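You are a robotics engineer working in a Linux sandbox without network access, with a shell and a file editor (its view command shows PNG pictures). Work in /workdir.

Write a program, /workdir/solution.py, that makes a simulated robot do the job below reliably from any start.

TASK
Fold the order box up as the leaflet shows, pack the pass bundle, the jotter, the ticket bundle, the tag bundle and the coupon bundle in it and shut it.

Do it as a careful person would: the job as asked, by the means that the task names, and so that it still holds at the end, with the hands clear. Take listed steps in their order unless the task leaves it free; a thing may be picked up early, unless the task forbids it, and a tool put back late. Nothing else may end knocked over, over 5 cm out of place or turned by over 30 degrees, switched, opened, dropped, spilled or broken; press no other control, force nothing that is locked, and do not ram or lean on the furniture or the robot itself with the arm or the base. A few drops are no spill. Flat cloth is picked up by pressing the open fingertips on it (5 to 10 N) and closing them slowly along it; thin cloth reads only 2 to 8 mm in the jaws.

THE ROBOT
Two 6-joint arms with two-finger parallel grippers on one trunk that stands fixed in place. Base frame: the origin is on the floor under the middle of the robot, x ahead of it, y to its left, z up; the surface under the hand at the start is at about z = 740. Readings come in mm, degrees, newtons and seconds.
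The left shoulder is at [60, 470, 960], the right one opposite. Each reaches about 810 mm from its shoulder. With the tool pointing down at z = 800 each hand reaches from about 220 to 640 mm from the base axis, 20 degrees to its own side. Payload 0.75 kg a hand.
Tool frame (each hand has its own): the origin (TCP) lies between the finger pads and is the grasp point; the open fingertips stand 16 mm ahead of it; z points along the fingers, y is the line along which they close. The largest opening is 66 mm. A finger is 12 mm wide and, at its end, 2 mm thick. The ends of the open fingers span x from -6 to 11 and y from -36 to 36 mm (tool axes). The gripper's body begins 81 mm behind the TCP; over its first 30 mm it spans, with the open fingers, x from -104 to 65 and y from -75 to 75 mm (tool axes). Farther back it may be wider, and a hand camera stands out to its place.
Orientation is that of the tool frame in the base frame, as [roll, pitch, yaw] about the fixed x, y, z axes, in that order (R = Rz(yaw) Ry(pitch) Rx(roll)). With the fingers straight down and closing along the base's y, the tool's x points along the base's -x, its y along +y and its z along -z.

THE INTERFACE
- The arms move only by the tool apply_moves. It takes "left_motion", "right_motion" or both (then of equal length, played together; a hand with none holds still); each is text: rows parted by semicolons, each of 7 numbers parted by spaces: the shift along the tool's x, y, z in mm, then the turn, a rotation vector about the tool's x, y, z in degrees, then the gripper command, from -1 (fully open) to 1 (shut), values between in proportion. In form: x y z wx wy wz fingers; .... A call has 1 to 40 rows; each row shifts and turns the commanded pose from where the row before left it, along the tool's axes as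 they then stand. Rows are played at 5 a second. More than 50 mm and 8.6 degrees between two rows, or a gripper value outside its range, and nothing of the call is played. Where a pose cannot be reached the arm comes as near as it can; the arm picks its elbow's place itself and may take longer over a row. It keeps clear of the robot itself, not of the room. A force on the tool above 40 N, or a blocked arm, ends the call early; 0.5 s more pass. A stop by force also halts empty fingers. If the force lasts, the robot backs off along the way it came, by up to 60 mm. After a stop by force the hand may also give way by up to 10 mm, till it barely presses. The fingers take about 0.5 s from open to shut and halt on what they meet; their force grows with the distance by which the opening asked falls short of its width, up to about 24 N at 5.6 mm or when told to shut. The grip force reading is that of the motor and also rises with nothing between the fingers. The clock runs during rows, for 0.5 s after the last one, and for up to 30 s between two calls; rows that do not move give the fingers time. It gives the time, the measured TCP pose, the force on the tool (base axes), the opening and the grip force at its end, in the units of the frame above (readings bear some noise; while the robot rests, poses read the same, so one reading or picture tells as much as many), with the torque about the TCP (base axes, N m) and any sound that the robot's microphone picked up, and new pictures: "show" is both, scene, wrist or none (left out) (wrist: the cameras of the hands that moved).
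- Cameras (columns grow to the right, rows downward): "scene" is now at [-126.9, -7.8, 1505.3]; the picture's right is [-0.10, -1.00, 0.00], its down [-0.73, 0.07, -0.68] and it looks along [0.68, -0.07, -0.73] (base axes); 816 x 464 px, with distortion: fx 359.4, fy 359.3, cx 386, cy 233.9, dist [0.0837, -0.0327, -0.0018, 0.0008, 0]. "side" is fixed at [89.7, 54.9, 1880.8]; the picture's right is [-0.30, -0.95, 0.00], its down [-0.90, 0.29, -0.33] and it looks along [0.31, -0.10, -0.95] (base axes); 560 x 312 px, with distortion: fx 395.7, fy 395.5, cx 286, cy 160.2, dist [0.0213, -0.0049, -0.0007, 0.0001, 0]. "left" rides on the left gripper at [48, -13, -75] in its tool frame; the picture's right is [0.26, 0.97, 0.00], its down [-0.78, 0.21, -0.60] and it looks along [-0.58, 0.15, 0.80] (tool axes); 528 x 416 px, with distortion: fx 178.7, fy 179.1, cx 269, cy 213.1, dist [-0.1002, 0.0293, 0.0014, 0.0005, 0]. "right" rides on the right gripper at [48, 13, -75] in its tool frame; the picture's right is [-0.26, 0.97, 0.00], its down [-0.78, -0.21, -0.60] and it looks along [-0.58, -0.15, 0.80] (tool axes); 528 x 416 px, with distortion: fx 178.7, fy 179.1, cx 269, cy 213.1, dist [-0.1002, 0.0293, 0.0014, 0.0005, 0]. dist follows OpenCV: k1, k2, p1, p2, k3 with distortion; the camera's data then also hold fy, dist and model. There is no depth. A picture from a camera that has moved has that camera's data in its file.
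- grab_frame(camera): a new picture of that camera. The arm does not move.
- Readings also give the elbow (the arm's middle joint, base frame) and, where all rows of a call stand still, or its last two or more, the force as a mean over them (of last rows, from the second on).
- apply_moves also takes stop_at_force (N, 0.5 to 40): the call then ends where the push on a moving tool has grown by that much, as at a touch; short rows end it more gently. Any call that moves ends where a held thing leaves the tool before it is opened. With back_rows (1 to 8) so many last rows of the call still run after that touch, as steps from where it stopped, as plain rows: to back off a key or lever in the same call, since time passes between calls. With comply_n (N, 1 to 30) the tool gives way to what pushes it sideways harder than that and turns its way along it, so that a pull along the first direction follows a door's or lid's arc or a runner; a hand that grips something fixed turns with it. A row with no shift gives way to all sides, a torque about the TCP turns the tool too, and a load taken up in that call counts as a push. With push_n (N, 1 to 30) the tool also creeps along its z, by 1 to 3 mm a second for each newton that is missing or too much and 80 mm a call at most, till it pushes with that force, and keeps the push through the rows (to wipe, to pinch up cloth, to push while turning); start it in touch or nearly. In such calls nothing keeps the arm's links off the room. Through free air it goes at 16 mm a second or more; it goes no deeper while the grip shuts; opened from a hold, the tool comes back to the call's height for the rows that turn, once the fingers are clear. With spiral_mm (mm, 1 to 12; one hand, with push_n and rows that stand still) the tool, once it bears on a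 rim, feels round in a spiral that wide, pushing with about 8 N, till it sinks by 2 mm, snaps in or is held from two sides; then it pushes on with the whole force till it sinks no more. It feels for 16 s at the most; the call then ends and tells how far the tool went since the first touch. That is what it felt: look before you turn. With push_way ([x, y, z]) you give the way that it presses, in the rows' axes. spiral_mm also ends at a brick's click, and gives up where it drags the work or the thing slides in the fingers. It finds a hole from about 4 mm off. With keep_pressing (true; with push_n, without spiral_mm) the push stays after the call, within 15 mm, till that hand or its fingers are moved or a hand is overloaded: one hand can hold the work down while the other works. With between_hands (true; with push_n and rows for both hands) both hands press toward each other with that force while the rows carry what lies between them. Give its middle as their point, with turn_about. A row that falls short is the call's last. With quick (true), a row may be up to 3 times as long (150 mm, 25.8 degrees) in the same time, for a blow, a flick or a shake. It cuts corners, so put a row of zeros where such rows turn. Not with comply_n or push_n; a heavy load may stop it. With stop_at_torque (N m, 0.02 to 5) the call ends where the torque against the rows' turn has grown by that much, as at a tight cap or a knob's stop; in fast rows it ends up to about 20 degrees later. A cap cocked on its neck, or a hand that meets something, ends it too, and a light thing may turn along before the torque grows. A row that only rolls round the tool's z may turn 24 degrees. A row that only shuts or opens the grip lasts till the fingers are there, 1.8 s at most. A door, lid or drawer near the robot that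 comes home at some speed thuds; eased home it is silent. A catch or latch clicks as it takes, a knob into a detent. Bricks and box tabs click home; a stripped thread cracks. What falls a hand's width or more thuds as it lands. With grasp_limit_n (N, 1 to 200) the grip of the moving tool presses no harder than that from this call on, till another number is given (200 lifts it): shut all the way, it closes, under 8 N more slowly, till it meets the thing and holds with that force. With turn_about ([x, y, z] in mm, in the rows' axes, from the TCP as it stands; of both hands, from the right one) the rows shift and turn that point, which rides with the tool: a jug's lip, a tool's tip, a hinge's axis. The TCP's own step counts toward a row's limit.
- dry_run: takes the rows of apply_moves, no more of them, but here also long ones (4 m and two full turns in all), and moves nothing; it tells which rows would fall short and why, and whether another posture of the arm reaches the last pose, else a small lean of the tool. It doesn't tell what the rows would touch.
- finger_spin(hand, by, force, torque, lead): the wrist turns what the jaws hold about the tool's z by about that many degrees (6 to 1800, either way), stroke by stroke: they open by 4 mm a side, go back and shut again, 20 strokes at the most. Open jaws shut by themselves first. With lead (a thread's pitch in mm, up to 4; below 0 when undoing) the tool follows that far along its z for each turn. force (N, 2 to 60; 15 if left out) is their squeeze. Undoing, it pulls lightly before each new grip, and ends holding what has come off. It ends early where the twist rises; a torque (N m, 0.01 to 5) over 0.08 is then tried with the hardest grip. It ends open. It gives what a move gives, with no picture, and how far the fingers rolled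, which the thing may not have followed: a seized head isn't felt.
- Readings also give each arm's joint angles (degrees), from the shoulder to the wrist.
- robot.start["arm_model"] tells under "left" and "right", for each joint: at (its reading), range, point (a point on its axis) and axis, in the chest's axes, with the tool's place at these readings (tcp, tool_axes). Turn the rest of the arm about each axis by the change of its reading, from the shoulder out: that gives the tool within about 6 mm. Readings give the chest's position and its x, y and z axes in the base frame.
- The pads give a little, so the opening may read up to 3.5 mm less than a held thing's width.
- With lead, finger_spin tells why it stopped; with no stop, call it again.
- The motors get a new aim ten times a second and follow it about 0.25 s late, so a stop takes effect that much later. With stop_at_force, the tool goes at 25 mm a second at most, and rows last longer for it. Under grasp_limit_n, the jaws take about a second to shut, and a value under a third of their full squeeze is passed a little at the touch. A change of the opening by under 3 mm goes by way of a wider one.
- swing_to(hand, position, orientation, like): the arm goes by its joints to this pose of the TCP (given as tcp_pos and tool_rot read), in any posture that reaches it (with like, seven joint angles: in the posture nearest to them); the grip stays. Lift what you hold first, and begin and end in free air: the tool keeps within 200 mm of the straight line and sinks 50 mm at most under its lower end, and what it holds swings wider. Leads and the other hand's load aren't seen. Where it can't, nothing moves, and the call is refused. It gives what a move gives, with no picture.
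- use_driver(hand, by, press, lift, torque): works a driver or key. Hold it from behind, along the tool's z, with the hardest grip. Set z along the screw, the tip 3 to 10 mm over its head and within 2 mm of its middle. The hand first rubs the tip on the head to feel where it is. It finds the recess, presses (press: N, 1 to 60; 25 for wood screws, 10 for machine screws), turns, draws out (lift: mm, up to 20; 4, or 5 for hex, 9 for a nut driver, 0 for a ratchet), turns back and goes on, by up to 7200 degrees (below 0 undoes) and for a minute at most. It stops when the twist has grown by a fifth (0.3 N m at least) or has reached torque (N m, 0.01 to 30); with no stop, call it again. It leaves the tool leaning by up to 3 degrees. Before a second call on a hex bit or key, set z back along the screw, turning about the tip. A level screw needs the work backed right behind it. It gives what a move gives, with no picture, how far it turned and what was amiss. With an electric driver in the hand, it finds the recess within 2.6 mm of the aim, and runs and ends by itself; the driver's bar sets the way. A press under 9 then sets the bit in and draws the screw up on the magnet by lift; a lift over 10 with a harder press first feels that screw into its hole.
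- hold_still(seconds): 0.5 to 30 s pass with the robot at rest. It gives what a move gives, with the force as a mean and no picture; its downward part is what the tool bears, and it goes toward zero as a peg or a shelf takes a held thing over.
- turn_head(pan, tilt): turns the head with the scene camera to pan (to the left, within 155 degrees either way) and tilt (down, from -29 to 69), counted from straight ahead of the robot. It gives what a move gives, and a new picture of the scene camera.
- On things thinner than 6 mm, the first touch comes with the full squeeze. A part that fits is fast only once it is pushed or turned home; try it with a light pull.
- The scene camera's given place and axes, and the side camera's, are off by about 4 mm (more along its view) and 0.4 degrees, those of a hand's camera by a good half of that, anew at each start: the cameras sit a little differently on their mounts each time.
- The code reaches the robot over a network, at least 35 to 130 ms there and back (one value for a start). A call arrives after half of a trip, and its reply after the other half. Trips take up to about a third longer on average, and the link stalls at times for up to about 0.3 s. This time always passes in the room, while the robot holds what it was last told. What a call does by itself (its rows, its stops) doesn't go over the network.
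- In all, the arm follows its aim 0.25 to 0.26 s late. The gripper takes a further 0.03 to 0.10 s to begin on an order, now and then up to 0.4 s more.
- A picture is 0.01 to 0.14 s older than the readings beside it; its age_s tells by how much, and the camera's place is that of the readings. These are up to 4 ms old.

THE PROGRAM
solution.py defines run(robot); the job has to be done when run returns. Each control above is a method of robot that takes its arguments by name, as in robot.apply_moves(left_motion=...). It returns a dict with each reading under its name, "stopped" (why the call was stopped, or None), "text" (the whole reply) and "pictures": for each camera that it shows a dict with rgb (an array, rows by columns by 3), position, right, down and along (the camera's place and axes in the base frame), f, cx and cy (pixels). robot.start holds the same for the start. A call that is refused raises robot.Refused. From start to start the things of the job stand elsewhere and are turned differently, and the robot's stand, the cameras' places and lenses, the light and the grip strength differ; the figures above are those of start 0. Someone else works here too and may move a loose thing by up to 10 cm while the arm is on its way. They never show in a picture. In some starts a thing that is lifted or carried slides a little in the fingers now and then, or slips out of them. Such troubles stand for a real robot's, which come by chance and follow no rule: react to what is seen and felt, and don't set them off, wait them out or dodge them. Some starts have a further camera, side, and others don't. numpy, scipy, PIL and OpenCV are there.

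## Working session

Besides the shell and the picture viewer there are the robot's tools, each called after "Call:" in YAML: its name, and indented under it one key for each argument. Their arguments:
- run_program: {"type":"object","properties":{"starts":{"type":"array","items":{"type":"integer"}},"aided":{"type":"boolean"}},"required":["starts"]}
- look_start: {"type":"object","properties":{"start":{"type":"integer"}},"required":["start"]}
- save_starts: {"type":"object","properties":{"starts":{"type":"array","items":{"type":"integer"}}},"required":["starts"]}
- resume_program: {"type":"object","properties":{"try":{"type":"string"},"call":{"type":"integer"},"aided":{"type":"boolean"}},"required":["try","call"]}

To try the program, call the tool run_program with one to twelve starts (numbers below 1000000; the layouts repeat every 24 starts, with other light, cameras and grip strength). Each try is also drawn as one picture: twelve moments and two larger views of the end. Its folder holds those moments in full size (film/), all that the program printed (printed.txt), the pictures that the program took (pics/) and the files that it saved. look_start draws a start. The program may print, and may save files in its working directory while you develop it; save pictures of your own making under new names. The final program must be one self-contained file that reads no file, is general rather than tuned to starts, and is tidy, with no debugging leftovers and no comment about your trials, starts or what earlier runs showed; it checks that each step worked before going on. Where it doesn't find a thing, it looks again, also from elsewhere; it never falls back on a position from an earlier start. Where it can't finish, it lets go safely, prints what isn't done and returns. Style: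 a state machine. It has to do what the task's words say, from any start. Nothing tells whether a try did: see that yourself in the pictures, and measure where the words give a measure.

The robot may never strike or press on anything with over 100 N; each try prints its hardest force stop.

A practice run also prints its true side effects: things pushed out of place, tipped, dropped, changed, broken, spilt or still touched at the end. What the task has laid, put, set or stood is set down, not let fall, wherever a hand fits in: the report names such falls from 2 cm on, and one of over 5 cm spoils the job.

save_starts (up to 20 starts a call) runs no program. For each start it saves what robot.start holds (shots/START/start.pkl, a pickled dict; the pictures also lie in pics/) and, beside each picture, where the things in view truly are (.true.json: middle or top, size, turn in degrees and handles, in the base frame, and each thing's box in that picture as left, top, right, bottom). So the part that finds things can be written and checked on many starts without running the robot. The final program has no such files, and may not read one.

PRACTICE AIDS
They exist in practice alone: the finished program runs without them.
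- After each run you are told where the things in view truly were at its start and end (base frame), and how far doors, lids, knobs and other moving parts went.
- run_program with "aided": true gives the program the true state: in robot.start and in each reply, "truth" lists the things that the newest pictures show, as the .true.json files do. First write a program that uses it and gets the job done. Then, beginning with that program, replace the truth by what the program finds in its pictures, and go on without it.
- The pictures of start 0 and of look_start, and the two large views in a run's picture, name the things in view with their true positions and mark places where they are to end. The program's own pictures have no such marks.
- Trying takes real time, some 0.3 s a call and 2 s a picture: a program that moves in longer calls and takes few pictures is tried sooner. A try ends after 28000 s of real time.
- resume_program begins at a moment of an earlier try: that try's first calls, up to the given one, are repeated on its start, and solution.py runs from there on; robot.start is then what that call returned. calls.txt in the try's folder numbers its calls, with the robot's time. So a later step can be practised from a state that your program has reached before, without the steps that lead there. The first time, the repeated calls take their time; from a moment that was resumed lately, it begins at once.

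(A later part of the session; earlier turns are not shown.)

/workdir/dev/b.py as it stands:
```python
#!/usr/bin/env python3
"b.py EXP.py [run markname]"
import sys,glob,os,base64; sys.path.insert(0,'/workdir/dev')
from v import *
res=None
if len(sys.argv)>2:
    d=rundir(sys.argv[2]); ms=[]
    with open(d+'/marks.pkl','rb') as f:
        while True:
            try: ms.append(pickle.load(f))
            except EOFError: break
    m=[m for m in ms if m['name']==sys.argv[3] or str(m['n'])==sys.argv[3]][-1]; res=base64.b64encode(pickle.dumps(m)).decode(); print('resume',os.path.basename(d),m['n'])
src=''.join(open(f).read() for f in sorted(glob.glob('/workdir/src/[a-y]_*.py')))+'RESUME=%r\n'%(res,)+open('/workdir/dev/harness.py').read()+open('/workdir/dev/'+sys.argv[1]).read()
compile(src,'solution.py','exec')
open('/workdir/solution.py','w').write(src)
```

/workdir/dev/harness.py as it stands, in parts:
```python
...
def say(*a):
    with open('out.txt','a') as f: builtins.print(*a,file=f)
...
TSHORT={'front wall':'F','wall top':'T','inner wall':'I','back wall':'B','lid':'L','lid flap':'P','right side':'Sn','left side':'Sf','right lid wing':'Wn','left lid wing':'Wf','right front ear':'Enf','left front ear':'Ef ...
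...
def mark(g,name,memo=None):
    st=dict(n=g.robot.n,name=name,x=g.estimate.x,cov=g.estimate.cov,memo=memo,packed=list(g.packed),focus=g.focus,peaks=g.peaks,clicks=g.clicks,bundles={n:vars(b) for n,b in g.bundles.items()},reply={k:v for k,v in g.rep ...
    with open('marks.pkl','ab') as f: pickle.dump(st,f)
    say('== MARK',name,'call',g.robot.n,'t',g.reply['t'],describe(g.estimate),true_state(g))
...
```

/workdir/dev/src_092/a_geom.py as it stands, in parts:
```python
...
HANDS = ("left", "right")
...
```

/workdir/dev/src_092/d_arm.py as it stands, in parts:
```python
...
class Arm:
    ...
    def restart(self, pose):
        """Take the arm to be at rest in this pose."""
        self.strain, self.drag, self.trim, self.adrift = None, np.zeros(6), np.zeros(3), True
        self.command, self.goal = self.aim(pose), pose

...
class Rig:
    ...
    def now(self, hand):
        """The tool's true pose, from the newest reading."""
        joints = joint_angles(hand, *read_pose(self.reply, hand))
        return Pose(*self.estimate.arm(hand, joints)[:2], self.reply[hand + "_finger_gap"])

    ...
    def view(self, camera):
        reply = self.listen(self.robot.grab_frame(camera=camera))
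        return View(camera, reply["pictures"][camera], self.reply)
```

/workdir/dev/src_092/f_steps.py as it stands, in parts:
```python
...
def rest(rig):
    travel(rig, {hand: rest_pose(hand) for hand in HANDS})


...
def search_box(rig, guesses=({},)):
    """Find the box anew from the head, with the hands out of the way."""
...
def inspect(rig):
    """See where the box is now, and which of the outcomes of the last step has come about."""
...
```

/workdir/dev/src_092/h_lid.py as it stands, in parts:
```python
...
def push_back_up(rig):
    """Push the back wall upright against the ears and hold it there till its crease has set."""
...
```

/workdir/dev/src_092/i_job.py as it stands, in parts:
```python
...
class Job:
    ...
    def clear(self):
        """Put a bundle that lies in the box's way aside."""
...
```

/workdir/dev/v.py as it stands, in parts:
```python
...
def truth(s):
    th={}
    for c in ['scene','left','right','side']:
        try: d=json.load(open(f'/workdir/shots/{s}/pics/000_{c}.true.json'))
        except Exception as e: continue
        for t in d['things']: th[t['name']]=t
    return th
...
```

```bash
cd /workdir && cat > dev/mm.py <<'EOF'
#!/usr/bin/env python3
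"""mm.py DIR 313s 315r ... : montage of a tidy run's pictures"""
import sys,glob
from PIL import Image, ImageDraw
d=sys.argv[1]; crop=(260,150,560,375); S=(400,300); cols=4; ims=[]
for n in sys.argv[2:]:
    if n.startswith('crop='): crop=tuple(map(int,n[5:].split(','))); continue
    if n.startswith('cols='): cols=int(n[5:]); continue
    if n.startswith('size='): S=tuple(map(int,n[5:].split(','))); continue
    cam={'s':'scene','l':'left','r':'right'}[n[-1]]
    im=Image.open(f'{d}/pics/{int(n[:-1]):03d}_{cam}.png').convert('RGB')
    im=im.crop(crop) if cam=='scene' else im.rotate(180)
    im=im.resize(S,Image.LANCZOS).point(lambda v:int(255*(v/255)**0.8)); ImageDraw.Draw(im).text((3,3),n,fill=(255,0,0)); ims.append(im)
W=Image.new('RGB',(S[0]*min(cols,len(ims)),S[1]*((len(ims)+cols-1)//cols)))
for i,im in enumerate(ims): W.paste(im,(i%cols*S[0],i//cols*S[1]))
W.save('/workdir/pics/m.png')
EOF
python3 dev/mm.py runs/092_start106 313s 323s 334s 338s 350s 352r 354s 362s 363l 364r 366s 373s 374l 375r 377s 384s; sed -n '340,360p' runs/092_start106/calls.txt; cat dev/harness.py; cat dev/full.py dev/part.py
```

```text
340 682.9 s apply_moves
341 687.8 s apply_moves
342 692.4 s apply_moves
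343 694.0 s apply_moves
344 700.3 s apply_moves
345 700.4 s grab_frame
346 700.6 s grab_frame
347 700.7 s grab_frame
348 707.5 s apply_moves
349 707.6 s grab_frame
350 710.1 s apply_moves
351 714.5 s apply_moves
352 719.4 s apply_moves
353 724.0 s apply_moves
354 725.8 s apply_moves
355 732.0 s apply_moves
356 732.2 s grab_frame
357 732.3 s grab_frame
358 732.5 s grab_frame
359 736.1 s apply_moves
360 736.3 s grab_frame
import builtins, pickle, base64, traceback
np.set_printoptions(precision=1,suppress=True,linewidth=200)
def say(*a):
    with open('out.txt','a') as f: builtins.print(*a,file=f)
VERBOSE=False
SHORT={'front':'F','top':'T','inner':'I','back':'B','lid':'L','flap':'P',('side',-1):'Sn',('side',1):'Sf',('wing',-1):'Wn',('wing',1):'Wf',('ear',-1,1):'Enf',('ear',1,1):'Eff',('ear',-1,-1):'Enb',('ear',1,-1):'Efb'}
TSHORT={'front wall':'F','wall top':'T','inner wall':'I','back wall':'B','lid':'L','lid flap':'P','right side':'Sn','left side':'Sf','right lid wing':'Wn','left lid wing':'Wf','right front ear':'Enf','left front ear':'Eff','right back ear':'Enb','left back ear':'Efb'}
def describe(E): return '(%.0f %.0f %.1f) '%tuple(E.x[:3])+' '.join('%s%.0f'%(k,E.angle(n)) for n,k in SHORT.items() if abs(E.angle(n))>1.5)
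def true_state(g,only=None):
    th=g.robot.truth; b=th.get('order box')
    if not th: return ''
    if b and 'order box lid' in th and 'order box back wall' not in th:
        l=th['order box lid']; c=(np.array(l['centre'])-b['centre'])@rz(b['yaw']+180); Bs=np.arange(-5,100,0.5)
        miss=np.hypot(-91.5-51.1*np.cos(Bs*RAD)-86.5*np.cos((Bs+l['now'])*RAD)-c[1],0.5+51.1*np.sin(Bs*RAD)+86.5*np.sin((Bs+l['now'])*RAD)-c[2])
        th=dict(th); th['order box back wall']={'now':Bs[miss.argmin()]}
    return '|| '+(('(%.0f %.0f %.0f%s) '%(*b['centre'][:2],wrap(b['yaw']+180),' tilt%d'%b['tilt'] if b['tilt'] else '')) if b else '')+' '.join('%s%.0f'%(k,th['order box '+n]['now']) for n,k in TSHORT.items() if 'order box '+n in th and abs(th['order box '+n]['now'])>1.5)
class Logged:
    def __init__(s,robot): s.r=robot; s.start=robot.start; s.Refused=robot.Refused; s.n=0; s.rig=None; s.last=robot.start; s.truth={}
    def __getattr__(s,name):
        fn=getattr(s.r,name)
        def call(**kw):
            r=fn(**kw); s.n+=1
            if 'left_tcp_pos' in r: s.last=r
            d={k:v for k,v in {**s.last,**r}.items() if k!='pictures'}; d['n']=s.n; d['cams']={}; d['call']=name
            for c,p in (r.get('pictures') or {}).items():
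                cv2.imwrite('c%03d_%s.png'%(s.n,c),p['rgb'][...,::-1]); d['cams'][c]={k:v for k,v in p.items() if k!='rgb'}
            g=s.rig; d['x']=g.estimate.x.copy(); d['outcomes']=g.outcomes
            if d['cams']: d['cov']=g.estimate.cov.astype(np.float32)
            d['goal']={h:a.goal and vars(a.goal) for h,a in g.arms.items()}; d['cmd']={h:a.command for h,a in g.arms.items()}
            with open('log.pkl','ab') as f: pickle.dump(d,f)
            extra=[l[:200] for l in r['text'].split('\n') if not l.startswith(('stops so far','t:','left_','right_','chest','head','left joints','right joints','stopped'))]
            if name!='grab_frame' and (VERBOSE or r['stopped'] or extra):
              for h in HANDS:
                if h+'_motion' in kw or kw.get('hand')==h:
                    p,R,_=g.estimate.arm(h,joint_angles(h,*read_pose(r,h))); go=g.arms[h].goal; B=rz(g.estimate.x[2]); o=vec(*g.estimate.x[:2],TABLE)
                    if go: say(s.n,'t%.0f'%r['t'],h[0],'tip',(p+R@tip_offset(0,0)-o)@B,'err',(p-go.position)@B,'%.1f'%np.linalg.norm(rotvec(R@go.axes.T)),'F',np.array(r[h+'_wrist_force'])@B,'gap',r[h+'_finger_gap'],r[h+'_grip_force'],(r['stopped'] or '')[:70],extra or '')
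            if r.get('pictures') and 'truth' in r:
                t=r['truth']; th={x['name']:x for x in (t['things'] if isinstance(t,dict) else t)}; s.truth.update(th); b=th.get('order box')
            return r
        return call
def mark(g,name,memo=None):
    st=dict(n=g.robot.n,name=name,x=g.estimate.x,cov=g.estimate.cov,memo=memo,packed=list(g.packed),focus=g.focus,peaks=g.peaks,clicks=g.clicks,bundles={n:vars(b) for n,b in g.bundles.items()},reply={k:v for k,v in g.reply.items() if k!='pictures'},arms={h:dict(goal=a.goal and vars(a.goal),command=a.command,strain=a.strain,drag=a.drag) for h,a in g.arms.items()})
    with open('marks.pkl','ab') as f: pickle.dump(st,f)
    say('== MARK',name,'call',g.robot.n,'t',g.reply['t'],describe(g.estimate),true_state(g))
def restore(g):
    st=pickle.loads(base64.b64decode(RESUME)); g.robot.n=st['n']; g.estimate.x=st['x']; g.estimate.cov=st['cov']; g.reply=g.robot.last=st['reply']
    for h,a in st['arms'].items():
        vars(g.arms[h]).update(a); g.arms[h].goal=a['goal'] and Pose(**a['goal'])
    for n,b in st.get('bundles',{}).items(): g.bundles[n]=Bundle(n,b['place'],b['floor'])
    g.packed=st.get('packed',[]); g.focus=st.get('focus',0); g.peaks=st.get('peaks',{}); g.clicks=st.get('clicks',0)
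    for a in g.arms.values(): a.adrift=False
    return st
def run(robot):
    L=Logged(robot); g=Rig(L); L.rig=g
    st=restore(g) if RESUME else None
    try: experiment(g,st)
    except Exception: say(traceback.format_exc()[-900:])
def clearance(pl,pr):
    S=[]
    for p in (pl,pr):
        l=np.vstack([hand_spheres(p.gap),(50,0,-80,26)]); S.append(np.c_[p.position+l[:,:3]@p.axes.T,l[:,3]])
    return (np.linalg.norm(S[0][:,None,:3]-S[1][None,:,:3],axis=2)-S[0][:,3:]-S[1][:,3]).min()
def probe(g,cams=('scene','left','right'),tag=''):
    if 'truth' not in g.robot.start: return
    g.robot.truth.clear()
    for c in cams: g.view(c)
    say('   PROBE',tag,g.robot.n,true_state(g))
def errs(g,name,place):
    t=g.robot.truth.get(name)
    if not t: return ''
    return 'off %s %.0f z%.0f tilt %s'%((place[:2]-t['centre'][:2])@rz(t['yaw'])[:2,:2],wrap(place[2]-t['yaw']),t['centre'][2]-748,t['tilt'])
def experiment(g,st):
    job=Job(g)
    if st: job.stages=job.stages[(['cal']+[s.title for s in STAGES]).index(st['name']):]; job.calibrated=True
    job.stages=job.stages[:COUNT]
    job.run('decide' if st else 'survey')
COUNT=99
def experiment(g,st):
    job=Job(g)
    if st: job.stages=job.stages[(['cal']+[s.title for s in STAGES]).index(st['name']):]; job.calibrated=True
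    job.stages=job.stages[:COUNT]
    job.run('decide' if st else 'survey')
COUNT=3
```

View /workdir/pics/m.png

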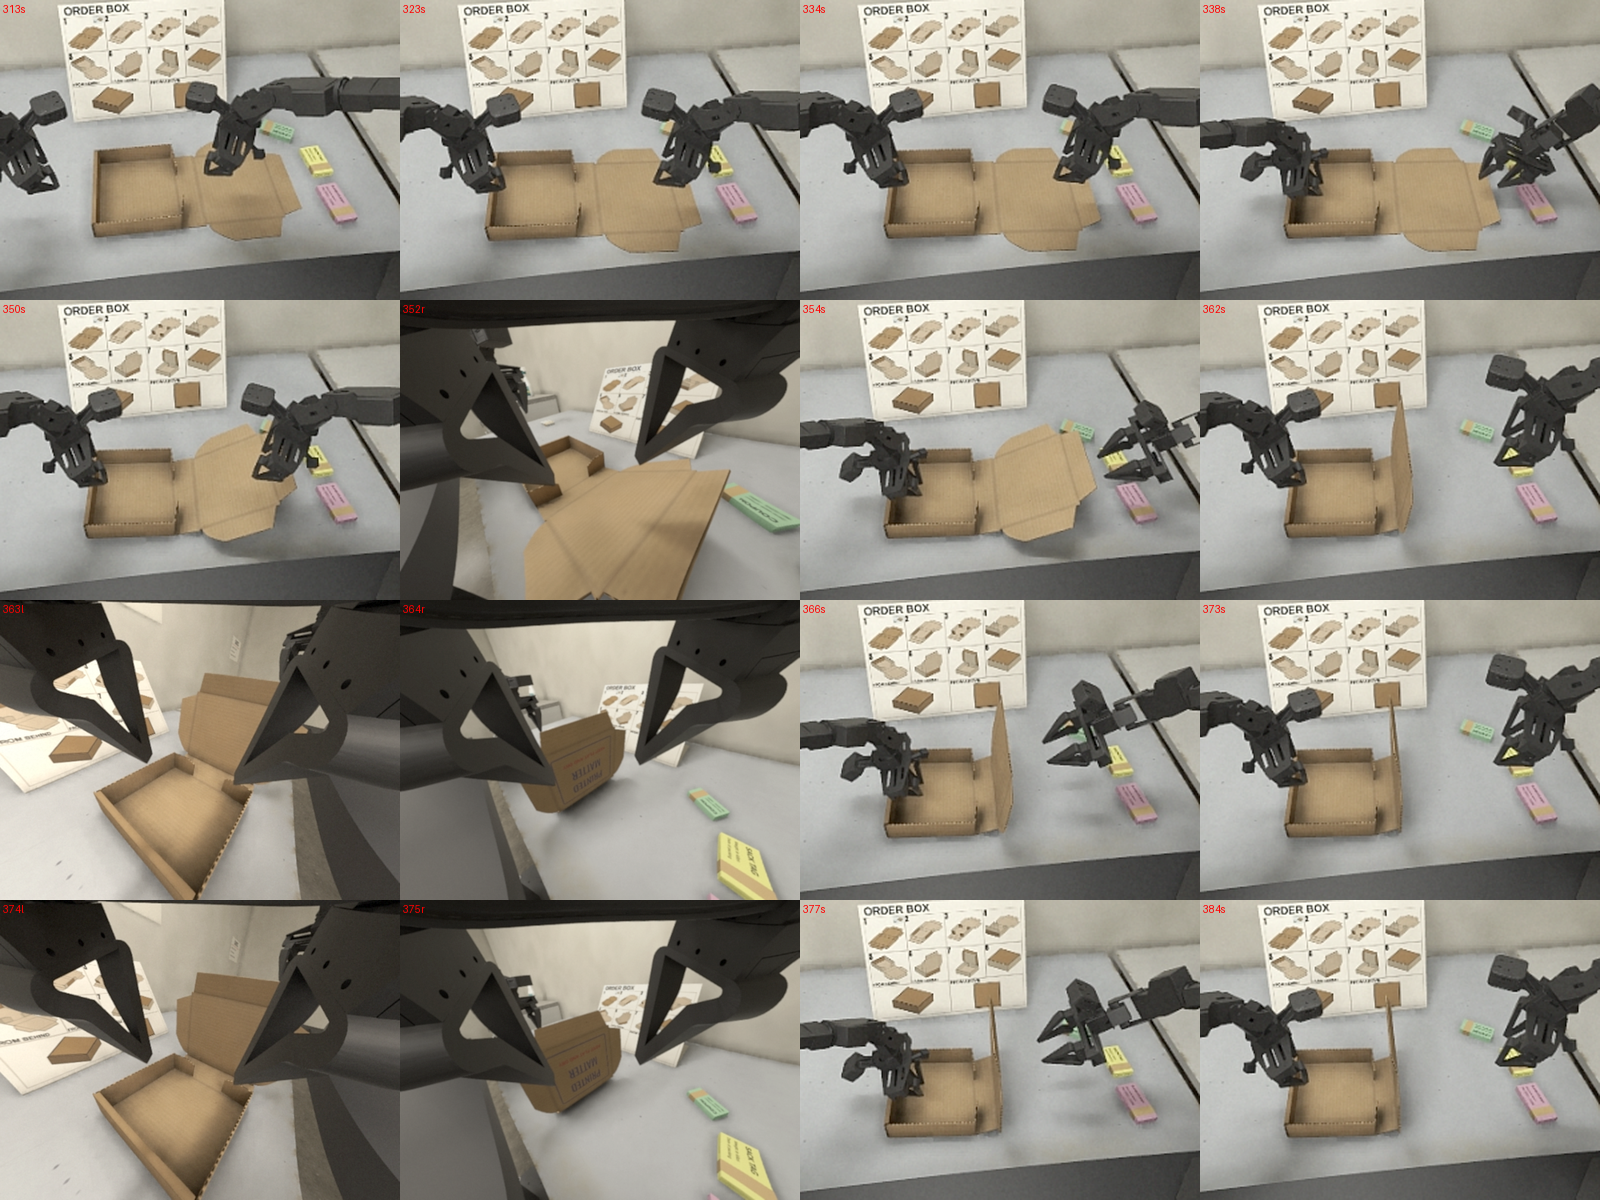

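```bash
cd /workdir && python3 dev/mm.py runs/092_start106 363l 374l 362s 384s crop=300,230,440,335 size=800,630 cols=2 && sed -i 's/^COUNT=3/COUNT=9/' dev/part.py && python3 dev/b.py part.py; cat dev/r.sh
```

```text
#!/bin/bash
# r.sh RUN START [regex] [from] [n]
grep -E "${3:-.}" /workdir/runs/$1_start$2/out.txt | sed -E 's/Enf([6-9][0-9]) Eff[6-9][0-9] Enb[6-9][0-9] Efb[6-9][0-9]/E/g; s/Sn(8[6-9]|9[01]) Sf(8[6-9]|9[01])/SS/g; s/ +/ /g; s/\[ /[/g; s/ \]/]/g; s/ gap [0-9.]+ [0-9.]+ *$//' | tail -n +${4:-1} | head -${5:-60} | cut -c1-190
```

View /workdir/pics/m.png

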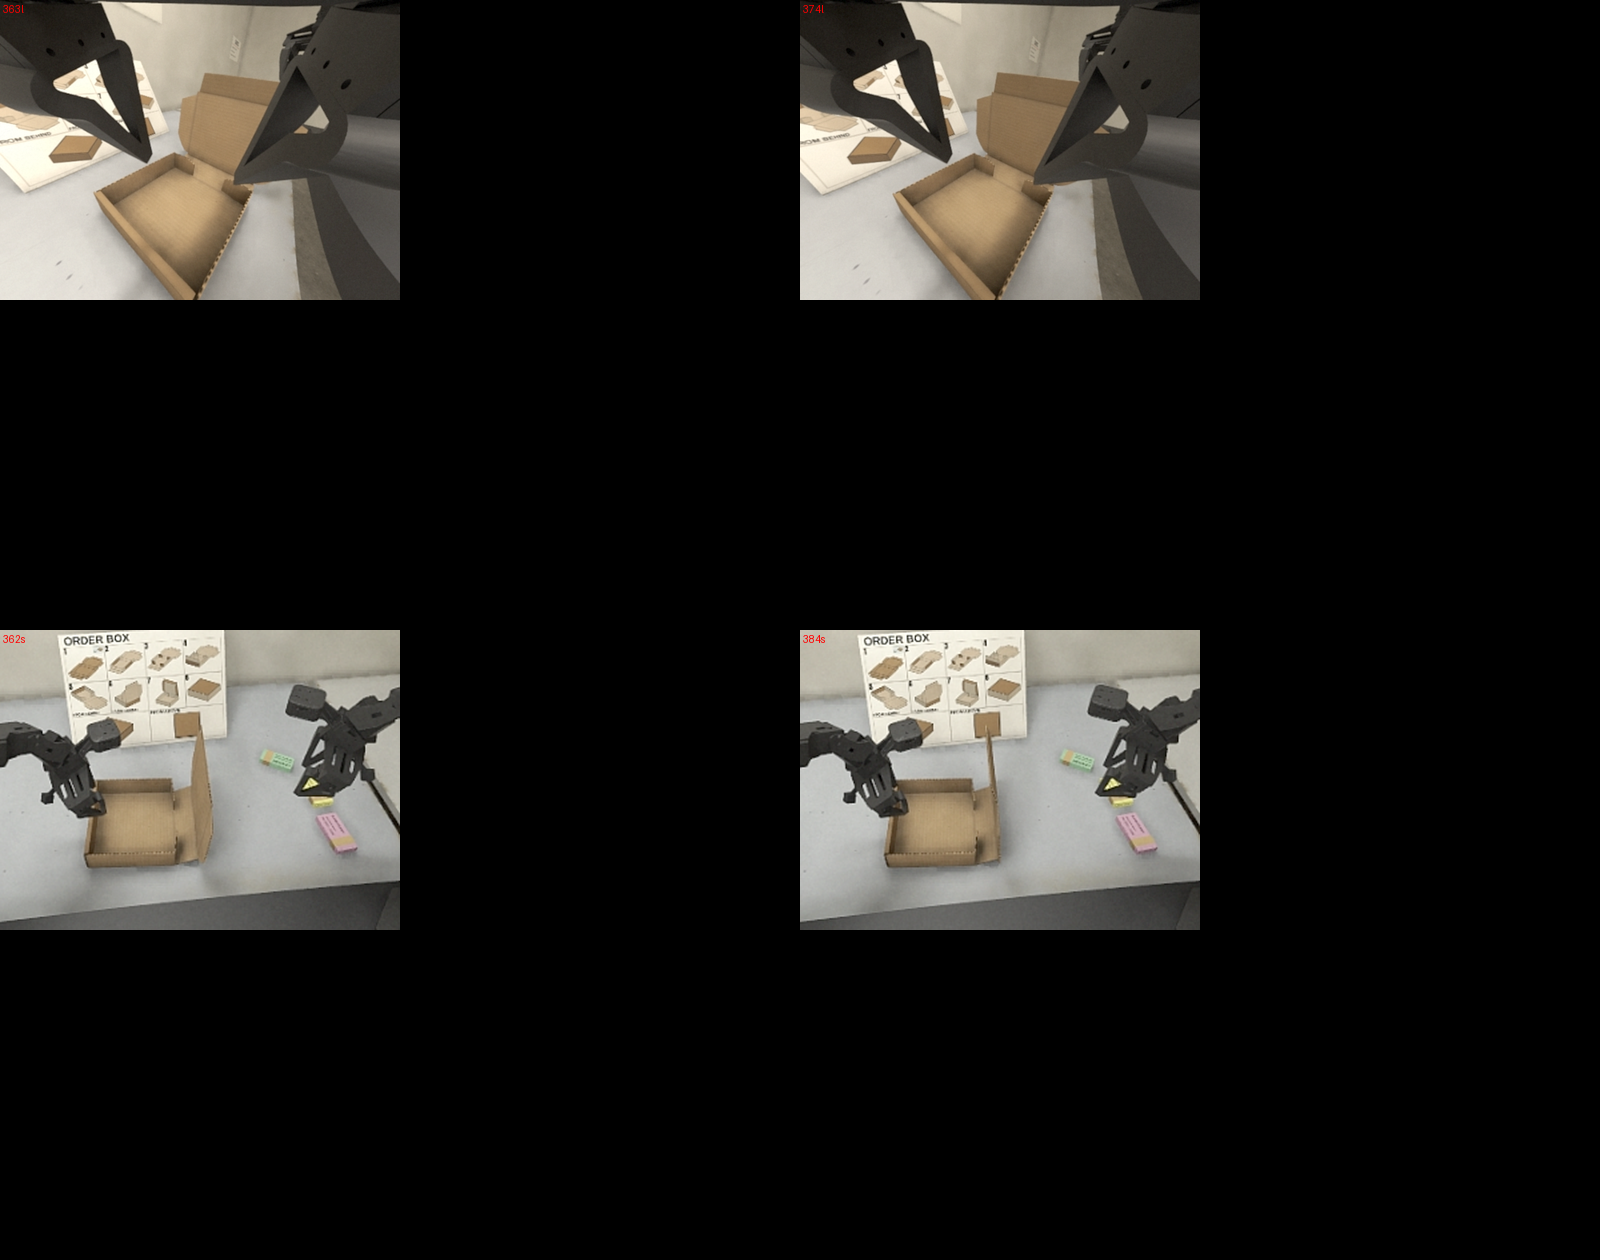

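Call:
run_program:
  starts: [106,110]
  aided: true

```text
start 106: the program ran to its end; ended at 660 s after 346 calls; force stops 0; side effects: none; picture: runs/093_start106/film.png
truly, at the start (base frame, mm): order box middle [430.0, 64.0, 741.0], turned 155.0 degrees; pass bundle middle [371.0, 379.0, 748.0], turned 158.0 degrees; order box inside top [429.0, 62.0, 743.0], turned 155.0 degrees; jotter middle [592.0, 468.0, 748.0], turned -93.0 degrees; ticket bundle middle [301.0, -394.0, 748.0], turned -92.0 degrees; tag bundle middle [417.0, -356.0, 748.0], turned 109.0 degrees; coupon bundle middle [580.0, -182.0, 748.0], turned 176.0 degrees; order box lid middle [334.0, -145.0, 741.0], turned to 0.0 degrees (shut 90.0, open 0.0); order box back wall middle [381.0, -43.0, 741.0], turned to -0.0 degrees (shut 90.0, open 0.0); order box right lid wing middle [231.0, -101.0, 741.0], turned to 0.0 degrees (shut 90.0, open 0.0); order box left lid wing middle [435.0, -194.0, 741.0], turned to 0.0 degrees (shut 90.0, open 0.0); order box right back ear middle [270.0, 8.0, 741.0], turned to 0.0 degrees (shut 90.0, open 0.0); order box lid flap middle [289.0, -242.0, 741.0], turned to 0.0 degrees (shut 90.0, open 0.0); order box left back ear middle [492.0, -93.0, 741.0], turned to 0.0 degrees (shut 90.0, open 0.0); order box right side middle [319.0, 115.0, 741.0], turned to 0.0 degrees (shut 90.0, open 0.0); order box right front ear middle [368.0, 221.0, 741.0], turned to -0.0 degrees (shut 90.0, open 0.0)
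truly, at the end (base frame, mm): order box middle [398.0, 13.0, 741.0], turned 175.0 degrees; pass bundle middle [371.0, 379.0, 748.0], turned 158.0 degrees; order box inside top [397.0, 11.0, 743.0], turned 175.0 degrees; jotter middle [592.0, 468.0, 748.0], turned -93.0 degrees; ticket bundle middle [330.0, -430.0, 748.0], turned -173.0 degrees; tag bundle middle [449.0, -430.0, 748.0], turned -175.0 degrees; coupon bundle middle [569.0, -353.0, 748.0], turned -167.0 degrees; order box lid flap middle [375.0, -247.0, 917.0], turned to 16.0 degrees (shut 90.0, open 0.0); order box lid middle [381.0, -178.0, 836.0], turned to 8.4 degrees (shut 90.0, open 0.0); order box right lid wing middle [270.0, -171.0, 838.0], turned to 0.3 degrees (shut 90.0, open 0.0); order box left lid wing middle [493.0, -190.0, 838.0], turned to 0.4 degrees (shut 90.0, open 0.0); order box wall top middle [405.0, 101.0, 793.0], turned to 85.1 degrees (shut 90.0, open 0.0); order box right front ear middle [338.0, 106.0, 768.0], turned to 89.8 degrees (shut 90.0, open 0.0); order box front wall middle [405.0, 104.0, 767.0], turned to 89.5 degrees (shut 90.0, open 0.0); order box inner wall middle [405.0, 97.0, 768.0], turned to 94.1 degrees (shut 90.0, open 0.0); order box back wall middle [388.0, -99.0, 757.0], turned to 38.1 degrees (shut 90.0, open 0.0)
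truly, parts that move: order box lid turns from 90 (shut) to 0 (open) degrees: 0 at the start, -0.1 to 23.3 on the way, 8.4 at the end; order box back wall turns from 90 (shut) to 0 (open) degrees: -0 at the start, -0.3 to 90.3 on the way, 38.1 at the end; order box right lid wing turns from 90 (shut) to 0 (open) degrees: 0 at the start, 0 to 0.3 on the way, 0.3 at the end; order box left lid wing turns from 90 (shut) to 0 (open) degrees: 0 at the start, 0 to 0.4 on the way, 0.4 at the end; order box right back ear turns from 90 (shut) to 0 (open) degrees: 0 at the start, -52.2 to 137.1 on the way, 84.7 at the end; order box lid flap turns from 90 (shut) to 0 (open) degrees: 0 at the start, 0 to 41.8 on the way, 16 at the end; order box left back ear turns from 90 (shut) to 0 (open) degrees: 0 at the start, -71.6 to 145 on the way, 89.8 at the end; order box right side turns from 90 (shut) to 0 (open) degrees: 0 at the start, 0 to 153 on the way, 88.9 at the end

start 110: the program ran to its end; ended at 731 s after 423 calls; force stops 0; side effects: none; picture: runs/093_start110/film.png
truly, at the start (base frame, mm): order box middle [349.0, 162.0, 741.0], turned -174.0 degrees; pass bundle middle [260.0, 431.0, 748.0], turned 115.0 degrees; order box inside top [349.0, 160.0, 743.0], turned -174.0 degrees; jotter middle [567.0, 387.0, 748.0], turned 113.0 degrees; ticket bundle middle [351.0, -279.0, 748.0], turned 145.0 degrees; tag bundle middle [445.0, -409.0, 748.0], turned 76.0 degrees; coupon bundle middle [625.0, -249.0, 748.0], turned 113.0 degrees; order box front wall middle [336.0, 278.0, 741.0], turned to -0.0 degrees (shut 90.0, open 0.0); order box wall top middle [333.0, 307.0, 741.0], turned to -0.0 degrees (shut 90.0, open 0.0);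 order box left side middle [471.0, 175.0, 741.0], turned to 0.0 degrees (shut 90.0, open 0.0); order box left front ear middle [458.0, 292.0, 741.0], turned to -0.0 degrees (shut 90.0, open 0.0); order box inner wall middle [330.0, 335.0, 741.0], turned to -0.0 degrees (shut 90.0, open 0.0); order box lid middle [374.0, -66.0, 741.0], turned to 0.0 degrees (shut 90.0, open 0.0); order box right side middle [228.0, 148.0, 741.0], turned to 0.0 degrees (shut 90.0, open 0.0); order box right lid wing middle [263.0, -82.0, 741.0], turned to 0.0 degrees (shut 90.0, open 0.0); order box right front ear middle [215.0, 265.0, 741.0], turned to -0.0 degrees (shut 90.0, open 0.0)
truly, at the end (base frame, mm): order box middle [386.0, 8.0, 741.0], turned 176.0 degrees; pass bundle middle [260.0, 431.0, 748.0], turned 115.0 degrees; order box inside top [386.0, 6.0, 743.0], turned 176.0 degrees; jotter middle [567.0, 387.0, 748.0], turned 113.0 degrees; ticket bundle middle [316.0, -436.0, 748.0], turned -172.0 degrees; tag bundle middle [436.0, -437.0, 748.0], turned 6.0 degrees; coupon bundle middle [625.0, -249.0, 748.0], turned 113.0 degrees; order box lid flap middle [368.0, -250.0, 919.0], turned to 15.6 degrees (shut 90.0, open 0.0); order box lid middle [373.0, -182.0, 837.0], turned to 8.7 degrees (shut 90.0, open 0.0); order box right lid wing middle [261.0, -176.0, 840.0], turned to 0.7 degrees (shut 90.0, open 0.0); order box left lid wing middle [484.0, -192.0, 839.0], turned to 0.4 degrees (shut 90.0, open 0.0); order box wall top middle [392.0, 96.0, 792.0], turned to 91.6 degrees (shut 90.0, open 0.0); order box right front ear middle [325.0, 101.0, 767.0], turned to 89.6 degrees (shut 90.0, open 0.0); order box front wall middle [393.0, 99.0, 767.0], turned to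 89.4 degrees (shut 90.0, open 0.0); order box inner wall middle [392.0, 92.0, 767.0], turned to 87.6 degrees (shut 90.0, open 0.0); order box back wall middle [378.0, -104.0, 757.0], turned to 38.5 degrees (shut 90.0, open 0.0)
truly, parts that move: order box front wall turns from 90 (shut) to 0 (open) degrees: -0 at the start, -0.2 to 90.6 on the way, 89.4 at the end; order box wall top turns from 90 (shut) to 0 (open) degrees: -0 at the start, -0 to 122.4 on the way, 91.6 at the end; order box left side turns from 90 (shut) to 0 (open) degrees: 0 at the start, 0 to 145.6 on the way, 89.6 at the end; order box left front ear turns from 90 (shut) to 0 (open) degrees: -0 at the start, -26 to 144.1 on the way, 89.6 at the end; order box inner wall turns from 90 (shut) to 0 (open) degrees: -0 at the start, -1.1 to 109 on the way, 87.6 at the end; order box lid turns from 90 (shut) to 0 (open) degrees: 0 at the start, -0.2 to 24.5 on the way, 8.7 at the end; order box right side turns from 90 (shut) to 0 (open) degrees: 0 at the start, 0 to 151.9 on the way, 89.3 at the end; order box right lid wing turns from 90 (shut) to 0 (open) degrees: 0 at the start, 0 to 0.9 on the way, 0.7 at the end
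```

```bash
cd /workdir && dev/r.sh 093 106 "MARK|fit" 1 60 | tail -14; cat > dev/e27.py <<'EOF'
def full_state(g,tag):
    g.robot.truth.clear()
    for c in ('scene','left','right'): g.view(c)
    th=g.robot.truth
    say('  STATE',tag,g.robot.n,'tilt',th.get('order box',{}).get('tilt'),' '.join('%s%.1f'%(k,th['order box '+n]['now']) for n,k in TSHORT.items() if 'order box '+n in th))
def experiment(g,st):
    g.reply=g.robot.last=g.robot.start; g.robot.n=324
    for h in HANDS: g.arms[h].restart(g.now(h))
    full_state(g,'start')
    g.focus=-100; g.outcomes=[{'back':20,'lid':8,'flap':10}]
    rest(g); search_box(g,g.outcomes); inspect(g)
    full_state(g,'inspected')
    mark(g,'before')
    push_back_up(g)
    full_state(g,'pushed')
EOF
python3 dev/b.py e27.py 93:106 "lock the front wall"
```

```text
== MARK turn in ear 3 call 205 t 380.3 (393 3 1.5) Sn88 Sf92 Enf80 Eff89 Enb82 Efb-38 || (398 3 1) Sn92 Sf93 Enf85 Eff83 Enb80 Efb-38
 fit [95.9] [518] (393 3 1.4) Sn88 Sf93 E || (398 3 1) SS E
== MARK turn in ear 4 call 219 t 414.5 (393 3 1.4) Sn88 Sf93 E || (398 3 1) SS E
 fit [94.7] [507] (394 -0 1.1) T11 Sn88 Sf93 E || (400 0 1) T6 I6 Sn88 Sf92 E
 fit [87.1 90. 85.8 98.3] [404, 420, 337, 599] (395 -1 1.1) T10 I72 Sn88 Sf93 E || (400 0 1) T11 I70 E
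== MARK crease the front wall's top call 244 t 458.8 (395 -1 1.1) T10 I72 Sn88 Sf93 E || (400 0 1) T11 I70 E
 fit [95.3 95.3] [551, 551] (394 -1 1.1) F26 T6 I60 Sn88 Sf93 E || (399 -1 1) F26 T8 I57 Sn87 E
 fit [95.5 95.6 95.3 95.8 62.8] [717, 613, 599, 624, -77] (393 -5 0.9) F91 T79 I112 SS E || (399 -4 1) F90 T92 I87 SS E
== MARK lock the front wall call 291 t 545.5 (393 -5 0.9) F90 T90 I90 SS E || (399 -4 1) F90 T92 I87 SS E
 fit [96.7] [663] (389 10 -4.5) F90 T90 I90 SS E || (394 10 -5) F90 T92 I87 SS E
 fit [94.6] [612] (392 11 -4.6) F90 T90 I90 P15 SS E || (398 12 -5) F90 T92 I87 P16 Sn90 Enf90 Eff90
 fit [92.2 92.2 92.2 89.5] [564, 564, 564, 502] (393 12 -4.5) F90 T90 I90 B20 L7 P13 SS E || (398 12 -5) F90 T85 I94 B19 L8 P13 SS Enf90 Eff90
 fit [59.9 92.7 92.7] [-160, 620, 622] (392 12 -4.4) F90 T90 I90 B38 L9 P13 SS E || (398 13 -5) F90 T85 I94 B90 L15 P16 Sn89 E
== MARK raise the back wall call 345 t 656.0 (392 12 -4.4) F90 T90 I90 B38 L9 P13 SS E || (398 13 -5) F90 T85 I94 B90 L15 P16 Sn89 E
resume 093_start106 291
```

Call:
resume_program:
  try: "092_start106"
  call: 324
  aided: true

```text
start 106: the program ran to its end; ended at 675 s after 30 calls; force stops 0; side effects: none; picture: runs/094_start106/film.png
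truly, at the start (base frame, mm): order box middle [430.0, 64.0, 741.0], turned 155.0 degrees; pass bundle middle [371.0, 379.0, 748.0], turned 158.0 degrees; order box inside top [429.0, 62.0, 743.0], turned 155.0 degrees; jotter middle [592.0, 468.0, 748.0], turned -93.0 degrees; ticket bundle middle [301.0, -394.0, 748.0], turned -92.0 degrees; tag bundle middle [417.0, -356.0, 748.0], turned 109.0 degrees; coupon bundle middle [580.0, -182.0, 748.0], turned 176.0 degrees; order box lid middle [334.0, -145.0, 741.0], turned to 0.0 degrees (shut 90.0, open 0.0); order box back wall middle [381.0, -43.0, 741.0], turned to -0.0 degrees (shut 90.0, open 0.0); order box right lid wing middle [231.0, -101.0, 741.0], turned to 0.0 degrees (shut 90.0, open 0.0); order box left lid wing middle [435.0, -194.0, 741.0], turned to 0.0 degrees (shut 90.0, open 0.0); order box right back ear middle [270.0, 8.0, 741.0], turned to 0.0 degrees (shut 90.0, open 0.0); order box lid flap middle [289.0, -242.0, 741.0], turned to 0.0 degrees (shut 90.0, open 0.0); order box left back ear middle [492.0, -93.0, 741.0], turned to 0.0 degrees (shut 90.0, open 0.0); order box right side middle [319.0, 115.0, 741.0], turned to 0.0 degrees (shut 90.0, open 0.0); order box right front ear middle [368.0, 221.0, 741.0], turned to -0.0 degrees (shut 90.0, open 0.0)
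truly, at the end (base frame, mm): order box middle [396.0, 13.0, 741.0], turned 176.0 degrees; pass bundle middle [371.0, 379.0, 748.0], turned 158.0 degrees; order box inside top [396.0, 11.0, 743.0], turned 176.0 degrees; jotter middle [592.0, 468.0, 748.0], turned -93.0 degrees; ticket bundle middle [331.0, -430.0, 748.0], turned -173.0 degrees; tag bundle middle [447.0, -430.0, 748.0], turned -175.0 degrees; coupon bundle middle [555.0, -369.0, 748.0], turned 57.0 degrees; order box inner wall middle [402.0, 97.0, 768.0], turned to 92.0 degrees (shut 90.0, open 0.0); order box front wall middle [403.0, 104.0, 767.0], turned to 89.4 degrees (shut 90.0, open 0.0); order box wall top middle [402.0, 101.0, 793.0], turned to 87.2 degrees (shut 90.0, open 0.0); order box left front ear middle [470.0, 96.0, 767.0], turned to 89.6 degrees (shut 90.0, open 0.0); order box right front ear middle [335.0, 106.0, 768.0], turned to 89.6 degrees (shut 90.0, open 0.0); order box left side middle [492.0, 5.0, 767.0], turned to 89.5 degrees (shut 90.0, open 0.0); order box right side middle [299.0, 20.0, 767.0], turned to 89.0 degrees (shut 90.0, open 0.0); order box left back ear middle [457.0, -83.0, 767.0], turned to 85.0 degrees (shut 90.0, open 0.0); order box right back ear middle [320.0, -74.0, 767.0], turned to 82.9 degrees (shut 90.0, open 0.0)
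truly, parts that move: order box lid turns from 90 (shut) to 0 (open) degrees: 0 at the start, -0.1 to 109.2 on the way, 109.2 at the end; order box back wall turns from 90 (shut) to 0 (open) degrees: -0 at the start, -0.1 to 36.1 on the way, 36.1 at the end; order box right lid wing turns from 90 (shut) to 0 (open) degrees: 0 at the start, 0 to 0.5 on the way, 0.4 at the end; order box left lid wing turns from 90 (shut) to 0 (open) degrees: 0 at the start, 0 to 0.5 on the way, 0.4 at the end; order box right back ear turns from 90 (shut) to 0 (open) degrees: 0 at the start, -56.4 to 137.3 on the way, 82.9 at the end; order box lid flap turns from 90 (shut) to 0 (open) degrees: 0 at the start, 0 to 40.3 on the way, 13.8 at the end; order box left back ear turns from 90 (shut) to 0 (open) degrees: 0 at the start, -56.7 to 145.7 on the way, 85 at the end; order box right side turns from 90 (shut) to 0 (open) degrees: 0 at the start, 0 to 153.9 on the way, 89 at the end
```

```bash
cd /workdir && cut -c1-250 runs/094_start106/out.txt; ls runs/094_start106 | tr '\n' ' '
```

```text
  STATE start 327 tilt 0 F89.4 T87.1 I92.1 L14.5 P11.7 Sn89.0 Wn0.4 Enf89.6 Eff89.6
  fit [97.] [305] (390 12 -4.6) F90 T90 I90 B19 L11 P12 Sn91 Sf90 Enf85 Eff84 Enb82 Efb84 || (396 12 -4) F89 T87 I92 B16 L14 P12 Sn89 Enf90 Eff90
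  fit [92.4] [571] (391 12 -3.8) F90 T90 I90 B16 L14 P13 Sn91 Sf90 Enf85 Eff84 Enb82 Efb84 || (396 12 -4) F89 T87 I92 B16 L14 P12 Sn89 Enf90 Eff90
  STATE inspected 341 tilt 0 F89.4 T87.1 I92.1 L14.5 P11.7 Sn89.0 Wn0.4 Enf89.6 Eff89.6
== MARK before call 341 t 643.6 (391 12 -3.8) F90 T90 I90 B16 L14 P13 Sn91 Sf90 Enf85 Eff84 Enb82 Efb84 || (396 12 -4) F89 T87 I92 B16 L14 P12 Sn89 Enf90 Eff90
  choose 87 71
  confirm 0.96 [0.6 0.5 0.4]
   PROBE lid pushed 347 || (396 12 -4) F89 T87 I92 B66 L54 P14 Sn89 Sf90 Enf90 Eff90
   PROBE back upright 349 || (396 12 -4) F89 T87 I92 B36 L109 Enf90 Eff90 Enb84 Efb85
  STATE pushed 354 tilt 0 F89.4 T87.2 I92.0 Sn89.0 Sf89.5 Enf89.6 Eff89.6 Enb82.9 Efb85.0
c325_scene.png c326_left.png c327_right.png c334_scene.png c336_scene.png c337_left.png c338_right.png c339_scene.png c340_left.png c341_right.png c343_scene.png c347_scene.png c349_scene.png c352_scene.png c353_left.png c354_right.png calls.txt film film.png log.pkl marks.pkl out.txt pics printed.txt solution.py 
```

```bash
cd /workdir && python3 dev/m.py runs/094_start106 343s 347s 349s 352s 353l 354r crop=280,170,520,350 size=528,400
```

```text
(no output)
```

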